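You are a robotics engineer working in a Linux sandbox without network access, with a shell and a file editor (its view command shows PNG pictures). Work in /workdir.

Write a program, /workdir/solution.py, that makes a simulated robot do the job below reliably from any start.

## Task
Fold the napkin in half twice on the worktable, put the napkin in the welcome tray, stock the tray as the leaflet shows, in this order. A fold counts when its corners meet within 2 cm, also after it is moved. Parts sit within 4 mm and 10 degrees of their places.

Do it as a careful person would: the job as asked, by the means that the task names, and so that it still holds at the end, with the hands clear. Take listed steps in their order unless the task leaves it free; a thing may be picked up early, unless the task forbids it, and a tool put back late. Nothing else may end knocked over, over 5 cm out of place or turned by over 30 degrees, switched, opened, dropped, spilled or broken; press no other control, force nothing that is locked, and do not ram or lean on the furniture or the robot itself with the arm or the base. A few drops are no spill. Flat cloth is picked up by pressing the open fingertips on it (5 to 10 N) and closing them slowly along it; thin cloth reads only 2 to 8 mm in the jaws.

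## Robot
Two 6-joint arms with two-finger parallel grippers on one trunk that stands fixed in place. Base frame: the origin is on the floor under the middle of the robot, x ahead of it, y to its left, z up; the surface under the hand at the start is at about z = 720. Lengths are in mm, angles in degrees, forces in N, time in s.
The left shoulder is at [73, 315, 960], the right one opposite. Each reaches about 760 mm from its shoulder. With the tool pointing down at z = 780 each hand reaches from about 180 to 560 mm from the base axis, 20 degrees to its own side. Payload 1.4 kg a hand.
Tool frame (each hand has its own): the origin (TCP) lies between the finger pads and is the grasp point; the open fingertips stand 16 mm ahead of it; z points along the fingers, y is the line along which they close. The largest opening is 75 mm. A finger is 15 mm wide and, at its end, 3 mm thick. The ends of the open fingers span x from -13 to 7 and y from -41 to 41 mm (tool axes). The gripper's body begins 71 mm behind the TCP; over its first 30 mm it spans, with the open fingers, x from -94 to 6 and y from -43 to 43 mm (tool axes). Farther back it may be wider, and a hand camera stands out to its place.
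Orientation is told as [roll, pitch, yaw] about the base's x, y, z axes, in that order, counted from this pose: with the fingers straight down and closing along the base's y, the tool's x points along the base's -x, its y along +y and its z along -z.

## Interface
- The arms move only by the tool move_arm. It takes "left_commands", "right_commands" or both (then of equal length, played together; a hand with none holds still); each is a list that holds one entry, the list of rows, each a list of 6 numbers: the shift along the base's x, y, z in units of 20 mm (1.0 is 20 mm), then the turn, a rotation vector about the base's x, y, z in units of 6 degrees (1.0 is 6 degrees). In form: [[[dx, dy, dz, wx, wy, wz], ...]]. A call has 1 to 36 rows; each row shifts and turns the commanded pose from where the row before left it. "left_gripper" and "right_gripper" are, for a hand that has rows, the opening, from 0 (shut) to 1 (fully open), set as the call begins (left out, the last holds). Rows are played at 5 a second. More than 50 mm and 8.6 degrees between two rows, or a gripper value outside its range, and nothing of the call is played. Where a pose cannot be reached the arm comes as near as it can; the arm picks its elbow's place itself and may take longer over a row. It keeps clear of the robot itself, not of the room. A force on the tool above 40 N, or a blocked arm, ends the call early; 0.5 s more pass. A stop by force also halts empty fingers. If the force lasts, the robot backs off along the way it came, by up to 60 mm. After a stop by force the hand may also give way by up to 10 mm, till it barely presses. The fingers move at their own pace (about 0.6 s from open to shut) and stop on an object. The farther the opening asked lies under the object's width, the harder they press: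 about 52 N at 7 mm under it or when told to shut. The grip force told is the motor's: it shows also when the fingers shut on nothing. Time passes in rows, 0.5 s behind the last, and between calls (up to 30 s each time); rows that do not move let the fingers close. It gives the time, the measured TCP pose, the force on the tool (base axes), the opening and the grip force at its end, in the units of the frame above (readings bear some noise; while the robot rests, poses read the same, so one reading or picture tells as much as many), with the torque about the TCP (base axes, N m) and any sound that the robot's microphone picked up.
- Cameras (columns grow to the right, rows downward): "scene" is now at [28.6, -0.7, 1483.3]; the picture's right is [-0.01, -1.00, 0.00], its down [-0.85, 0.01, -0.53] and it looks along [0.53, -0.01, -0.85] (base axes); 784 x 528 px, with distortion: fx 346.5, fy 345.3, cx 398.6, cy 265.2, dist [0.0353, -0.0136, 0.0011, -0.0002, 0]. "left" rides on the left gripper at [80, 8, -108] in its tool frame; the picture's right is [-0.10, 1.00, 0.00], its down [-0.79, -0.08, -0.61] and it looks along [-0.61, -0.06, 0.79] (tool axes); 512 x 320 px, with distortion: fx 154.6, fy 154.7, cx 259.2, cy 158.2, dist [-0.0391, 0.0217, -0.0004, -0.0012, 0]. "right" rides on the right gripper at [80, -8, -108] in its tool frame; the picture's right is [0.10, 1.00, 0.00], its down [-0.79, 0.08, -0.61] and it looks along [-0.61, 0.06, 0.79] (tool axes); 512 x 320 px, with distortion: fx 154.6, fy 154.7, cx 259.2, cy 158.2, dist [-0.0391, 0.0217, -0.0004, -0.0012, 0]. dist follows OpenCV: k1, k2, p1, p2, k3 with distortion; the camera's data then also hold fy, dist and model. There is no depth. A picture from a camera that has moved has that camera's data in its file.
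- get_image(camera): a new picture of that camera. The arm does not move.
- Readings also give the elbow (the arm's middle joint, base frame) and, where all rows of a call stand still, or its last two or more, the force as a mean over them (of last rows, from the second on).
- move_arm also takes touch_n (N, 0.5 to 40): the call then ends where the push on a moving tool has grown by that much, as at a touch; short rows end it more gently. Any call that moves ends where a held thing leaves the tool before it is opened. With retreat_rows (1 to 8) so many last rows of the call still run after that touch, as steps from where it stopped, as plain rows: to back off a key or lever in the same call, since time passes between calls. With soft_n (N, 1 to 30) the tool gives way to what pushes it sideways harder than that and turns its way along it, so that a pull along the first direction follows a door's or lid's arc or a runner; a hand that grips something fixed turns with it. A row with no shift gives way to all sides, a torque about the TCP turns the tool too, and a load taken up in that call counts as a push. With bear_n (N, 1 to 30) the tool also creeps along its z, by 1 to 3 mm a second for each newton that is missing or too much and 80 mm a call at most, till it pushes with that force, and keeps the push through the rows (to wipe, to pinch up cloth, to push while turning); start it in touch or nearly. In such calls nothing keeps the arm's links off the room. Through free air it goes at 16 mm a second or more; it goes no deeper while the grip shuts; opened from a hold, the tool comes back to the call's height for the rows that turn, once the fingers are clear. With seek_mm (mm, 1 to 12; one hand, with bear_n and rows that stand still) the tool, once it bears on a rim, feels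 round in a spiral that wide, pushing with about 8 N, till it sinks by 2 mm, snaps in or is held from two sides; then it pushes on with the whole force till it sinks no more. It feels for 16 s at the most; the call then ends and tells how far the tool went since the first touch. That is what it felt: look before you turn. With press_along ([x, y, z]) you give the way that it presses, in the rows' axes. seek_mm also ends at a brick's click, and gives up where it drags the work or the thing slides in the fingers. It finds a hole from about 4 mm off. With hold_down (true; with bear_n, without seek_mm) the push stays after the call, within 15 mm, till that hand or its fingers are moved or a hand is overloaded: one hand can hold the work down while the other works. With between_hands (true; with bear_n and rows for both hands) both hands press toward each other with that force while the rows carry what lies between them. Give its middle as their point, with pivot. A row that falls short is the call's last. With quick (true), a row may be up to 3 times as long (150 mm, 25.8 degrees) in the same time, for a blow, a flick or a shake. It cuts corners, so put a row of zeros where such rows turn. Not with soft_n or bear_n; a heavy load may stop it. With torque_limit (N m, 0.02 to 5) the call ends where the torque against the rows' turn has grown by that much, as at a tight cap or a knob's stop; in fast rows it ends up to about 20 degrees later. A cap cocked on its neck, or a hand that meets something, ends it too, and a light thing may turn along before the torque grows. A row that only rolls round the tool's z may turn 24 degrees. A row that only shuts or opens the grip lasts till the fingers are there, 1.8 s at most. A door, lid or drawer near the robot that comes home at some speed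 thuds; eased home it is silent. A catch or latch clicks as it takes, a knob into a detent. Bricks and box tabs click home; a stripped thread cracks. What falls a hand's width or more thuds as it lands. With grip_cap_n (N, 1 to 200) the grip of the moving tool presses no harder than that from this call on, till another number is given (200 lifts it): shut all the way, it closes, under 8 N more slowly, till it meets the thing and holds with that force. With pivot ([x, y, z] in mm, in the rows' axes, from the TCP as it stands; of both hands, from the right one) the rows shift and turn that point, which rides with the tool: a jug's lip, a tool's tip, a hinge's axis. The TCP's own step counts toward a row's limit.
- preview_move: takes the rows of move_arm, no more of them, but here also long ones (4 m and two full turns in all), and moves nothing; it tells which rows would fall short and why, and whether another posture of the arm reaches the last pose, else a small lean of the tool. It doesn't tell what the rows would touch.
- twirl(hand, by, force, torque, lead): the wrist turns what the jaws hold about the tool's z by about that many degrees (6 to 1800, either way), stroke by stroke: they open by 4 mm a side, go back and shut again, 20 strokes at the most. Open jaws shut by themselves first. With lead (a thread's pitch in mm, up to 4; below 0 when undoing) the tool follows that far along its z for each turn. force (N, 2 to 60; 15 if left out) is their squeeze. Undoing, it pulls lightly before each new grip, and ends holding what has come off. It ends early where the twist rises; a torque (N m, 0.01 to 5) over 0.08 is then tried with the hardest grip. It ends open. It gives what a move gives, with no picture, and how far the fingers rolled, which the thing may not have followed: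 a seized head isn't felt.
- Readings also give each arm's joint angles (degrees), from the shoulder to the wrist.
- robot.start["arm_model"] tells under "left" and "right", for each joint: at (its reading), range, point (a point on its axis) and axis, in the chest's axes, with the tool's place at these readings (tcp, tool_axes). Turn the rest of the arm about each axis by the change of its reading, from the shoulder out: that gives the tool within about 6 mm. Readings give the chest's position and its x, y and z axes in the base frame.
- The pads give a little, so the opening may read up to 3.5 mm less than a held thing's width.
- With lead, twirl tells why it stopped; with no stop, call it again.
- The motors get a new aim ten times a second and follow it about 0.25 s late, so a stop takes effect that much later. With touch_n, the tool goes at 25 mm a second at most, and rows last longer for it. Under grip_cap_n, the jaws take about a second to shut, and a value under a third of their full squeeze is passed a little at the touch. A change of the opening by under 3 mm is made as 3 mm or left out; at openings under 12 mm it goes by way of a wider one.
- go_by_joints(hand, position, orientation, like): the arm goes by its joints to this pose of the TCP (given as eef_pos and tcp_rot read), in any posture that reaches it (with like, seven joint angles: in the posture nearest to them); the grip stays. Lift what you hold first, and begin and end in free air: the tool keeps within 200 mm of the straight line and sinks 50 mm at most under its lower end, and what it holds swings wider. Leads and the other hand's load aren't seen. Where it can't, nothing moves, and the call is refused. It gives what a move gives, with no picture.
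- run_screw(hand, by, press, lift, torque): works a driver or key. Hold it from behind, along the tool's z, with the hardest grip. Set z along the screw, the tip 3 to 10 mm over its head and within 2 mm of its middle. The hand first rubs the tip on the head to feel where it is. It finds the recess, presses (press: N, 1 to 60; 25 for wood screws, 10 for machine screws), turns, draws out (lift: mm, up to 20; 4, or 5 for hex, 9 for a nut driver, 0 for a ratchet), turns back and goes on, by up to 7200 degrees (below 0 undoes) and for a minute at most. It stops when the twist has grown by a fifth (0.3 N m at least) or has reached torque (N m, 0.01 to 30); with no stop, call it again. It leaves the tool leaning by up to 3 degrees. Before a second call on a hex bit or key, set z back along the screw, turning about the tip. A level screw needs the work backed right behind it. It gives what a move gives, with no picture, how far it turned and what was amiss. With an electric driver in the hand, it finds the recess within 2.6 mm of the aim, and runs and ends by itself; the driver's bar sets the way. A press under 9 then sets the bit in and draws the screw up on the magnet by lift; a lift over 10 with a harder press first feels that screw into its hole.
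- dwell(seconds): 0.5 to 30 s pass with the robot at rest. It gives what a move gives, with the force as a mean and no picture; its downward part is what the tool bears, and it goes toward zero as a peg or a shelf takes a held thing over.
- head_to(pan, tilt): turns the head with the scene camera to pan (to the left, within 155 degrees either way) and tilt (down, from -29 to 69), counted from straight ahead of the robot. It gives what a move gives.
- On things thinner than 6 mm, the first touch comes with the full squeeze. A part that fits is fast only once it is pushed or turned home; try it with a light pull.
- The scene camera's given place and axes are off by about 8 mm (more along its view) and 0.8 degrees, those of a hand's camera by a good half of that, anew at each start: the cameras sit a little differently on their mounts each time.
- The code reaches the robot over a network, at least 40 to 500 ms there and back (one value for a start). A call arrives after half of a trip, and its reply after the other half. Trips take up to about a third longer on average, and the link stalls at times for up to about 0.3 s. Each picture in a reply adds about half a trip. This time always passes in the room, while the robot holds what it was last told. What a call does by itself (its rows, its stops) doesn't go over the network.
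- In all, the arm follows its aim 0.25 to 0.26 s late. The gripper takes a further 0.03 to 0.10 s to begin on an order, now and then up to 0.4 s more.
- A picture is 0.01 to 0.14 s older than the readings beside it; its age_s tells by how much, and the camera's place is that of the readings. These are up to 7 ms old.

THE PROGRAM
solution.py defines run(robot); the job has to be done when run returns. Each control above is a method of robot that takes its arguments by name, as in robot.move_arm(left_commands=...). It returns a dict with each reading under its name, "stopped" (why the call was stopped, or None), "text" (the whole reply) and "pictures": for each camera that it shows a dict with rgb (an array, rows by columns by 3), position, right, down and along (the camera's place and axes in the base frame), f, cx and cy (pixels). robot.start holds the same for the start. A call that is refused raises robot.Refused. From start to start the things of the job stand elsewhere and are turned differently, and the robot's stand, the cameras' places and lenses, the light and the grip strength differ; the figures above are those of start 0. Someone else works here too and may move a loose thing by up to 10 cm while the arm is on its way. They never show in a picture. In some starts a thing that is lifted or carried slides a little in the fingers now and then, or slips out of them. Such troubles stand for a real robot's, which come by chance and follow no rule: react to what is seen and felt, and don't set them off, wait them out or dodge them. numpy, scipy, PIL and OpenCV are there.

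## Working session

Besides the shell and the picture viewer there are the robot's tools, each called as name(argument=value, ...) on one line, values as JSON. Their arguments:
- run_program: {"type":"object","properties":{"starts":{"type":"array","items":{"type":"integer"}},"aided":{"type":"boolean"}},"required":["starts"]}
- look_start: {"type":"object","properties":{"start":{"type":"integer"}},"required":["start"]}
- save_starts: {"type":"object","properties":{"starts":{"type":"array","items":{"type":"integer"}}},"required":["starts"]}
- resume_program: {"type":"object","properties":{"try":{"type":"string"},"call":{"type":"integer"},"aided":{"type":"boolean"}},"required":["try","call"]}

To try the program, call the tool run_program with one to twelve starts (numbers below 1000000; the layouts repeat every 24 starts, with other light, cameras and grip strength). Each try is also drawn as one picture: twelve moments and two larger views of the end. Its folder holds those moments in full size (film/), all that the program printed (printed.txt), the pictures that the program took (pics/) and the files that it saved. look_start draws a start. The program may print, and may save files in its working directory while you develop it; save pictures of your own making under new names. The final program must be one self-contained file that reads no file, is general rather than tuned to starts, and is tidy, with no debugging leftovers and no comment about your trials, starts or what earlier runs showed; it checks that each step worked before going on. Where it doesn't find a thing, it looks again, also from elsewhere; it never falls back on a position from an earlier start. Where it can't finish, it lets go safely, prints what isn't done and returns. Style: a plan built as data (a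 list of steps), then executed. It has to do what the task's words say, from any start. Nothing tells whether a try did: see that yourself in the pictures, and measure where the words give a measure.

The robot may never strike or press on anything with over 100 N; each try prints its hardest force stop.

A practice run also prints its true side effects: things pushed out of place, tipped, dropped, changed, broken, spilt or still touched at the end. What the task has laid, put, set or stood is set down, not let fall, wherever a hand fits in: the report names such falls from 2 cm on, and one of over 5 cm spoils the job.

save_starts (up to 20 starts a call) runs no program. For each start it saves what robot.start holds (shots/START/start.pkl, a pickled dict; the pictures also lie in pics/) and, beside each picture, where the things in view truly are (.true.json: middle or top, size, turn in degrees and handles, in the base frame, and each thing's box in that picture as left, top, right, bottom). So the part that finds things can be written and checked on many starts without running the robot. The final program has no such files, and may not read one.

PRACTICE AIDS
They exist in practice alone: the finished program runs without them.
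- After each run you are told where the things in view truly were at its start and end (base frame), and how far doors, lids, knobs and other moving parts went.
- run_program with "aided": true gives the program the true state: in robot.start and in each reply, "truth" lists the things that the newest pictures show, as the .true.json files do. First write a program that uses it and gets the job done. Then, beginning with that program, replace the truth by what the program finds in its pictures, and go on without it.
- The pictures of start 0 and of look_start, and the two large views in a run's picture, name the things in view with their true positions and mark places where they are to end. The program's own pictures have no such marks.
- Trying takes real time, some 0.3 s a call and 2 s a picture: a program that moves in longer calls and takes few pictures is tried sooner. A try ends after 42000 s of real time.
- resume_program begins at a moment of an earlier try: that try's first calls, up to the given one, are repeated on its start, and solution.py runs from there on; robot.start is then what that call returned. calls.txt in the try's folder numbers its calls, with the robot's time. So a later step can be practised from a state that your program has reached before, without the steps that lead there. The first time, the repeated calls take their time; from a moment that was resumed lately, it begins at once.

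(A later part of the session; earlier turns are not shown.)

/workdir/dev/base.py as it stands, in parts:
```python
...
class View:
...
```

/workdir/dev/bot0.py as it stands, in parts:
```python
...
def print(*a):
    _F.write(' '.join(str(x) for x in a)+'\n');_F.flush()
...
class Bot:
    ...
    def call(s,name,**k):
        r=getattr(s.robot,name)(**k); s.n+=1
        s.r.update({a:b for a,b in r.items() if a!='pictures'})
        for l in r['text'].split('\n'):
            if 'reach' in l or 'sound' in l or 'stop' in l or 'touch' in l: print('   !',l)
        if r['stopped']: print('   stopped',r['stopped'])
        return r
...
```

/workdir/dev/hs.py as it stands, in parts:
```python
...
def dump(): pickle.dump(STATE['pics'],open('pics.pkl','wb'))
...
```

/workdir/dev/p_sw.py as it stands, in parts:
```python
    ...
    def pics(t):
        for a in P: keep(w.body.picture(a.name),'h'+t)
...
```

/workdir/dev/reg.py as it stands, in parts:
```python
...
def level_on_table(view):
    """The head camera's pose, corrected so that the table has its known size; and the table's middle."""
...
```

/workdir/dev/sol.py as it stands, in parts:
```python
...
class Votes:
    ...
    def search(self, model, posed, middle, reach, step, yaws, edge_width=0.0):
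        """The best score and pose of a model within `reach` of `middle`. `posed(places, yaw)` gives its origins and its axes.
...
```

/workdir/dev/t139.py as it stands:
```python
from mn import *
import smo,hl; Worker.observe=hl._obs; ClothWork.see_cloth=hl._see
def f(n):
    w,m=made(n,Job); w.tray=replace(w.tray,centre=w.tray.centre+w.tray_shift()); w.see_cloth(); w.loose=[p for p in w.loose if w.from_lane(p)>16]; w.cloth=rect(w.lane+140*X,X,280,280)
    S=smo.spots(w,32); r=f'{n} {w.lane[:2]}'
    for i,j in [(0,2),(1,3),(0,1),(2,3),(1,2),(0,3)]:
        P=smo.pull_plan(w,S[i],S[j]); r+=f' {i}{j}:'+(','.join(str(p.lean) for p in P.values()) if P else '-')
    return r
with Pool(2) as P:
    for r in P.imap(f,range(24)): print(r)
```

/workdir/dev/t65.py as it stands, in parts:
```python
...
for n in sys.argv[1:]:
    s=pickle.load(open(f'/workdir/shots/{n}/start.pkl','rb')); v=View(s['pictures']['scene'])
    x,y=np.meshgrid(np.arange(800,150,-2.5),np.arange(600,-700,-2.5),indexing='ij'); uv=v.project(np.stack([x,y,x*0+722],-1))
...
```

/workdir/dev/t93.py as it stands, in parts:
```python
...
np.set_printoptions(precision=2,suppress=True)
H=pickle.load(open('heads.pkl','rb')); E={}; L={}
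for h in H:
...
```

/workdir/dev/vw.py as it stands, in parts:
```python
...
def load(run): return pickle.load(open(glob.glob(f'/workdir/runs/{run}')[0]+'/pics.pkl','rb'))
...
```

```bash
cd /workdir/dev; cat > t141.py <<'E'
from hl import *
import glob,re
H={}
for f in sorted(glob.glob('/workdir/runs/08*/before0.pkl')+glob.glob('/workdir/runs/08*/fold2_*.pkl'),reverse=True):
    n=int(re.search(r'start(\d+)',f)[1])
    if n%24 in H: continue
    try: d,_=pickle.load(open(f,'rb')); H[n%24]=dict(n=n,view=d['head'],mid=(d['table'].low+d['table'].high)/2)
    except Exception as e: print(f,e)
for f in sorted(glob.glob('/workdir/runs/*/pics.pkl'),reverse=True):
    n=int(re.search(r'start(\d+)',f)[1])
    if n%24 in H: continue
    try:
        p=[p for p in pickle.load(open(f,'rb')) if p['tag']=='scene'][0]; v,mid=level_on_table(p['view'],80); H[n%24]=dict(n=n,view=v,mid=mid); print('pics',f)
    except Exception as e: print(f,repr(e)[:80])
for n in set(range(24))-set(H):
    s=pickle.load(open(f'/workdir/shots/{n}/start.pkl','rb'))
    try: v,mid=level_on_table(View(s['pictures']['scene']),80); H[n]=dict(n=n,view=v,mid=mid); print('shot',n)
    except Exception as e: print(n,e)
print(sorted(H),H[0]['view'].__dict__.keys(),H[0]['mid'],H[1]['mid']); pickle.dump(list(H.values()),open('heads.pkl','wb'))
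E
timeout 500 python t141.py; ls -la heads.pkl; timeout 200 python t139.py | sed -n '1,2p;13p;20,21p'
```

```text
/workdir/runs/083_start841/pics.pkl IndexError('list index out of range')
pics /workdir/runs/074_start734/pics.pkl
/workdir/runs/066_start601/pics.pkl IndexError('list index out of range')
pics /workdir/runs/058_start431/pics.pkl
pics /workdir/runs/058_start405/pics.pkl
pics /workdir/runs/058_start385/pics.pkl
pics /workdir/runs/056_start136/pics.pkl
pics /workdir/runs/025_start108/pics.pkl
pics /workdir/runs/016_start140/pics.pkl
19 the table's edges do not fit together
[0, 1, 2, 3, 4, 5, 6, 7, 8, 9, 10, 11, 12, 13, 14, 15, 16, 17, 18, 20, 21, 22, 23] dict_keys(['rgb', 'p', 'R', 'K', 'dist']) [671.3  -7.3] [ 665.4 -109.6]
-rw-r--r-- 1 agent agent 28575244 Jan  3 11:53 heads.pkl
0 [439.  52.] 02:15,0 13:0,25 01:15,25 23:30,15 12:5,25 03:15,15
1 [433. -44.] 02:25,0 13:0,15 01:30,15 23:25,15 12:20,5 03:15,15
12 [484. 112.] 02:25,0 13:0,40 01:30,40 23:25,35 12:20,35 03:15,0multiprocessing.pool.RemoteTraceback: 
"""
Traceback (most recent call last):
  File "/workdir/dev/t139.py", line 4, in f
    w,m=made(n,Job); w.tray=replace(w.tray,centre=w.tray.centre+w.tray_shift()); w.see_cloth(); w.loose=[p for p in w.loose if w.from_lane(p)>16]; w.cloth=rect(w.lane+140*X,X,280,280)
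        ~~~~^^^^^^^
  File "/workdir/dev/mp.py", line 10, in made
    hs.log=lambda *a:None; m=Mock(n); h=H[n]
                                        ~^^^
KeyError: 19
"""

The above exception was the direct cause of the following exception:

Traceback (most recent call last):
  File "/workdir/dev/t139.py", line 10, in <module>
    for r in P.imap(f,range(24)): print(r)
             ~~~~~~^^^^^^^^^^^^^
KeyError: 19
```

```bash
cd /workdir/dev; cat pl.py | head -30; for r in 939 944 940 943; do echo == $r; grep -E "PICK|TROUBLE|FAIL|INPOCKET|FINAL|NOTE|stopped" ../runs/085_start$r/log.txt | sed -E 's/^\[([0-9]+) [0-9]+s ([0-9]+)r\] */\1 /' | awk '/PICK/{printf "%s:%s-%s>%s ",$1,substr($3,1,1),$4,($0~/goal None/?"T":"P"); next} /INPOCKET/{sub(/.*INPOCKET/,""); sub(/\[.*true/,""); print; next} {print substr($0,1,150)}' | uniq -f1 -c | sed 's/^ *//' ; done
```

```text
import sys,re,glob
for r in sys.argv[1:]:
  for f in sorted(glob.glob(f'/workdir/runs/{r}*/log.txt')):
    print('==',f.split('/')[3]); out=[]
    for l in open(f):
        l=re.sub(r' +',' ',l.strip()).replace('[ ','[').replace(' ]',']'); m=re.match(r'\[(\d+) (\d+)s (\d+)r\] (.*)',l)
        if not m: out.append(l[:120]) if 'Error' in l or 'sol.py' in l else 0; continue
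        n,b=m[1],m[4]; num=[float(x) for x in re.findall(r'-?\d+\.?\d*',b)]
        if b.startswith('SIGHT'):
            if len(num)<8 or max(map(abs,num[:3]))>4.5 or num[-2]*num[-1]<400 or abs(num[3]-num[4])>6: out.append(f'{n} '+b)
        elif b.startswith('PICK'): out.append(f"\n{n} "+re.sub(r' (pad|open|err|goal) .*?(?= [a-z]+ |$)','',b[5:])+(' >P' if 'goal None' not in b else ''))
        elif b.startswith('inhand'):
            if num[0]<.5 or max(map(abs,num[1:4]))>5 or max(map(abs,num[4:7]))>6 or (len(num)>11 and abs(num[10]-num[11])>6): out.append(b)
        elif b.startswith('rack'):
            if num[0]<.6: out.append(b)
        elif b.startswith('OFF'): off=b.split(' tilt')[0]
        elif b.startswith(('DOWN','SEEK')): out.append((off+' ' if b[0]=='D' and num[2]>4 else '')+b.split(' F ')[0])
        elif b.startswith('OBSERVE'):
            if len(num)>7: out.append(f'{n} '+b)
        elif b.startswith('SET'):
            if abs(num[2])>4.5: out.append(b)
        elif b.startswith(('TROUBLE','SEATED','FAIL','stopped','!','heap')) and 'since the first' not in b: out.append(b)
    print(' ; '.join(out).replace('; \n','\n')[:int(sys.argv[0] and 5000)])
== 939
1 35 TROUBLE the flask is not where it was seen ['stock', 'make', 'pick', 'sight']
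1 43:l-flask>T 60:r-flask>P  flask True  [ 2.3 -1.4  0. ] tilt 0
1 83:l-cranberry>T 88 stopped stopped in row 9 (left hand): the force on the tool changed by as much as was asked; the commanded pose now lies on the row's line, as far 
1 90 TROUBLE the cranberry jar cannot be set down as it is held ['make', 'set_down', 'bring_over', 'first']
1 100:r-cranberry>T 116:r-cranberry>P  cranberry jar True  [ 1.1 -1.   0. ] tilt 0
1 139:l-apricot>T 159:r-apricot>P  apricot jar True  [-0.2 -2.5  0. ] tilt 0
1 179:l-honey>T 195:r-honey>P  honey jar True  [-0.4 -3.1  0. ] tilt 0
1 217:l-bell>T 232:r-bell>P  bell True  [-0.1 -2.4  0.1] tilt 0 yaw -1
1 261 TROUBLE no hand can take the heart ['stock', 'make', 'pick', 'first']
1 269:l-cup>T 285:l-cup>T 301:r-cup>T 315:r-cup>T 329:r-cup>T 344:r-cup>T 360:r-cup>T 374:r-cup>T 390:r-cup>T 406:r-cup>T 410 TROUBLE the cup is not in the fingers ['make', 'set_down', 'bring_over', 'check_hold']
1 418:r-cup>T 433:r-cup>T 448:r-cup>T 455 FAIL heart the cup is not in the fingers
1 463:r-cup>P  cup True  [ 1.1 -1.8  0. ] tilt 0
1 485:r-cup>P  cup True  [ 0.9 -1.9  0. ] tilt 0
1 513 FINAL flask 0.81 1276 [ 2.3 -1.4  0. ] tilt 0
1 513 FINAL cranberry jar 0.54 562 [ 1.1 -1.   0. ] tilt 0
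1 513 FINAL apricot jar 0.66 801 [ 0.8 -2.5  0. ] tilt 0
1 513 FINAL honey jar 0.72 1615 [-0.4 -3.1  0. ] tilt 0
1 513 FINAL bell 0.63 531 [-0.1 -2.4  0.1] tilt 0 yaw -1
1 513 FINAL cup 0.69 614 [ 1.1 -1.8  0. ] tilt 0
1 513 FINAL cup 0.73 785 [ 0.9 -1.9  0. ] tilt 0
== 944
1 13 NOTE ('shift', array([-10.,  37.,   0.]))
1 45:l-flask>T 59 TROUBLE the flask is not where it was seen ['stock', 'make', 'pick', 'sight']
1 66:r-flask>P 78 TROUBLE the flask cannot be set down as it is held ['insert', 'aim', 'bring_over', 'first']
1 86:r-flask>P  flask True  [-1.2 -0.7  0. ] tilt 0
1 110:l-honey>T 127:r-honey>P  honey jar True  [-0.5 -0.7  0. ] tilt 0
1 160:r-apricot>P  apricot jar True  [0.6 2.3 0. ] tilt 0
1 191:l-cranberry>T 207:r-cranberry>P 258 TROUBLE the tray is not where it was seen ['make', 'insert', 'aim', 'rack_in']
1 265:r-cranberry>P 299 TROUBLE the tray is not where it was seen ['make', 'insert', 'in_pocket', 'rack_in']
11 301 TROUBLE the right hand cannot reach [ 615. -534.  829.] ['stock', 'is_in_pocket', 'leaned']
1 311 FAIL cranberry jar the right hand cannot reach [ 615. -534.  829.]
1 317:l-heart>T 333:r-heart>T 350:r-heart>P  heart True  [2.4 0.6 0. ] tilt 0 yaw 2
1 389:r-bell>P  bell False  [1.2 0.6 0.1] tilt 0 yaw 1
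1 405 TROUBLE the bell does not sit in its pocket ['stock', 'make', 'insert']
1  bell True  [1.2 0.6 0.1] tilt 0 yaw 1
1 420:l-cup>T 437:l-cup>T 452:r-cup>P  cup True  [ 0.7 -0.2  0. ] tilt 0
1 485:l-cup>T 500:r-cup>P  cup True  [0.3 0.5 0. ] tilt 0
1 520 FINAL flask 0.79 2450 [-0.2 -0.7  0. ] tilt 0
1 520 FINAL honey jar 0.70 1366 [-0.5 -0.7  0. ] tilt 0
1 520 FINAL apricot jar 0.73 1341 [0.6 2.3 0. ] tilt 0
1 520 FINAL heart 0.56 496 [1.4 1.6 0. ] tilt 0 yaw 12
1 520 FINAL bell 0.45 406 [1.2 0.6 0.1] tilt 0 yaw 1
1 520 FINAL cup 0.65 424 [ 0.7 -0.2  0. ] tilt 0
1 520 FINAL cup 0.73 592 [0.3 0.5 0. ] tilt 0
== 940
1 35:l-flask>T 50:r-flask>P 64 TROUBLE the flask cannot be set down as it is held ['insert', 'aim', 'bring_over', 'first']
1 73:r-flask>P  flask True  [-2.3 -0.7  0. ] tilt 0
1 106:r-cranberry>P  cranberry jar True  [ 1.  -1.1  0. ] tilt 0
1 130:l-apricot>T 146:l-apricot>T 163:l-apricot>T 180:r-apricot>P  apricot jar True  [-0.8 -2.4  0. ] tilt 0
1 221:l-honey>T 236:r-honey>P  honey jar True  [1.5 0.2 0. ] tilt 0
1 261:l-bell>T 277:r-bell>P 280 TROUBLE the bell is not in the fingers ['stock', 'make', 'pick', 'check_hold']
1 289:r-bell>P 301 TROUBLE the bell cannot be set down as it is held ['insert', 'aim', 'bring_over', 'first']
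1 311:r-bell>P  bell True  [-2.3 -1.5  0.1] tilt 0 yaw -1
1 335:l-heart>T 351:r-heart>P  heart True  [-2.1 -1.3  0. ] tilt 0 yaw 0
1 399:l-cup>T 415:r-cup>P  cup True  [ 0.4 -0.1  0. ] tilt 0
1 439:l-cup>T 455:r-cup>T 470:r-cup>P  cup True  [-1.6 -0.9  0. ] tilt 0
1 494 FINAL flask 0.75 1548 [-2.3 -0.7  0. ] tilt 0
1 494 FINAL cranberry jar 0.58 907 [ 1.  -1.1  0. ] tilt 0
1 494 FINAL apricot jar 0.74 854 [-0.8 -1.4  0. ] tilt 0
1 494 FINAL honey jar 0.70 1576 [1.5 1.2 0. ] tilt 0
1 494 FINAL bell 0.60 342 [-2.3 -1.5  0.1] tilt 0 yaw -1
1 494 FINAL heart 0.67 283 [-2.1 -1.3  0. ] tilt 0 yaw 0
1 494 FINAL cup 0.58 309 [ 0.4 -0.1  0. ] tilt 0
1 494 FINAL cup 0.48 383 [-1.6 -0.9  0. ] tilt 0
== 943
1 13 NOTE ('shift', array([-33.,  19.,   0.]))
1 48:l-flask>T 63:r-flask>P  flask True  [-0.4  1.1  0. ] tilt 0
14 118 TROUBLE the pocket for the honey jar is out of reach ['stock', 'make', 'next_move']
1 131 FAIL honey jar the pocket for the honey jar is out of reach
1 137:r-apricot>T 153:l-bell>T 154 ! stopped in row 1 (left hand): the held thing left the tool; the commanded pose is now the measured one
1 154 stopped stopped in row 1 (left hand): the held thing left the tool; the commanded pose is now the measured one
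1 169:l-honey>T 184:l-cup>T 199:l-heart>T 214:l-cranberry>T 228:l-heart>T 244:l-heart>T 260 TROUBLE the heart is not where it was seen ['make_room', 'make', 'pick', 'sight']
```

```bash
cd /workdir/dev; wc -l src/*.py; cat sub.py; cat build.py; cat src/z_job.py
```

```text
   237 src/a_geometry.py
   163 src/b_table.py
   370 src/c_arms.py
    61 src/d_room.py
   292 src/e_models.py
   297 src/f_things.py
   173 src/g_cloth.py
   209 src/k_hands.py
   526 src/l_parts.py
   697 src/m_napkin.py
    85 src/z_job.py
  3110 total
def sub(f,*pairs):
    s=open(f).read()
    for a,b in pairs:
        assert s.count(a)==1,(a,s.count(a)); s=s.replace(a,b)
    open(f,'w').write(s)
import glob,sys
src='\n\n'.join(open(f).read() for f in sorted(glob.glob('/workdir/dev/src/*.py')))
open('/workdir/dev/sol.py','w').write(src)
if 'final' in sys.argv: open('/workdir/solution.py','w').write(src)
# ---------------------------------------------------------------- the job


@dataclass
class Step:
    """A step of the job. `shape` tells whether the napkin looks as it should after it; if not, the napkin is begun anew."""
    text: str
    work: callable
    arguments: tuple = ()
    shape: callable = None


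class Job(NapkinWork):
    """Carries out a plan."""

    def napkin_step(self, step, before):
        """Tells whether a step on the napkin worked. It is tried again while the napkin keeps the shape from the step before."""
        for _ in range(3):
            grips = self.grips
            try:
                step.work(self)
            except Trouble as trouble:
                HOOK('trouble', trouble)
                self.grips = grips
                self.handlings += 1
                self.see_cloth()
                if before.shape and before.shape(self):
                    continue
                return False
            self.see_cloth()
            HOOK('did', step, step.shape(self))
            return step.shape(self)
        return False

    def carry_out(self, plan):
        """Does the steps in their order. `done` counts those that hold."""
        self.done = 0
        while self.done < len(plan):
            step = plan[self.done]
            if step.shape is None:
                step.work(self, *step.arguments)
            elif not self.napkin_step(step, plan[self.done - 1]):
                self.done = next(k for k, other in enumerate(plan) if other.shape)
                if self.handlings >= MOST_HANDLINGS:
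                    raise Trouble('the corners of the napkin do not come together')
                continue
            self.done += 1

    def withdraw(self):
        """Lets go of what the hands hold and takes them away."""
        for action in (*(functools.partial(self.rid_of, arm) for arm in self.arms), self.park):
                action()


# The leaflet's steps, with the pocket of each part.
LEAFLET = {'the flask': [(FLASK, 0)],
           'the jars': [(CRANBERRY, 1), (APRICOT, 2), (HONEY, 3)],
           'the heart and the bell': [(HEART, 6), (BELL, 5)],
           'the cups': [(CUP, 4), (CUP, 7)]}
PLAN = [Step('find the things on the table', Job.survey, [kind for items in LEAFLET.values() for kind, _ in items]),
        Step('make room beside the tray', Job.shift_tray),
        Step('spread the napkin', Job.spread, shape=Job.lies_open),
        Step('fold the napkin in half', Job.fold_once, shape=Job.is_strip),
        Step('turn the napkin', Job.swivel, shape=Job.is_strip),
        Step('fold the napkin in half again', Job.fold_again, shape=Job.is_packet),
        Step('flatten the corners of the napkin', Job.pat, shape=Job.is_packet),
        Step('put the napkin in the tray', Job.put_in_tray, shape=Job.lies_in_tray),
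        *(Step(f'set {name} in the tray', Job.stock_all, items) for name, items in LEAFLET.items()),
        Step('check the tray', Job.check_stock)]


def run(robot):
    job = Job(robot)
    try:
        job.carry_out(PLAN)
    except Exception as trouble:
        HOOK('trouble', trouble)
        job.withdraw()
        print(f'Stopped: {trouble}. Not done:', '; '.join(step.text for step in PLAN[job.done:]))
    else:
        print('The napkin is folded twice and lies in the stocked tray.')


HOOK=lambda *a: None
```

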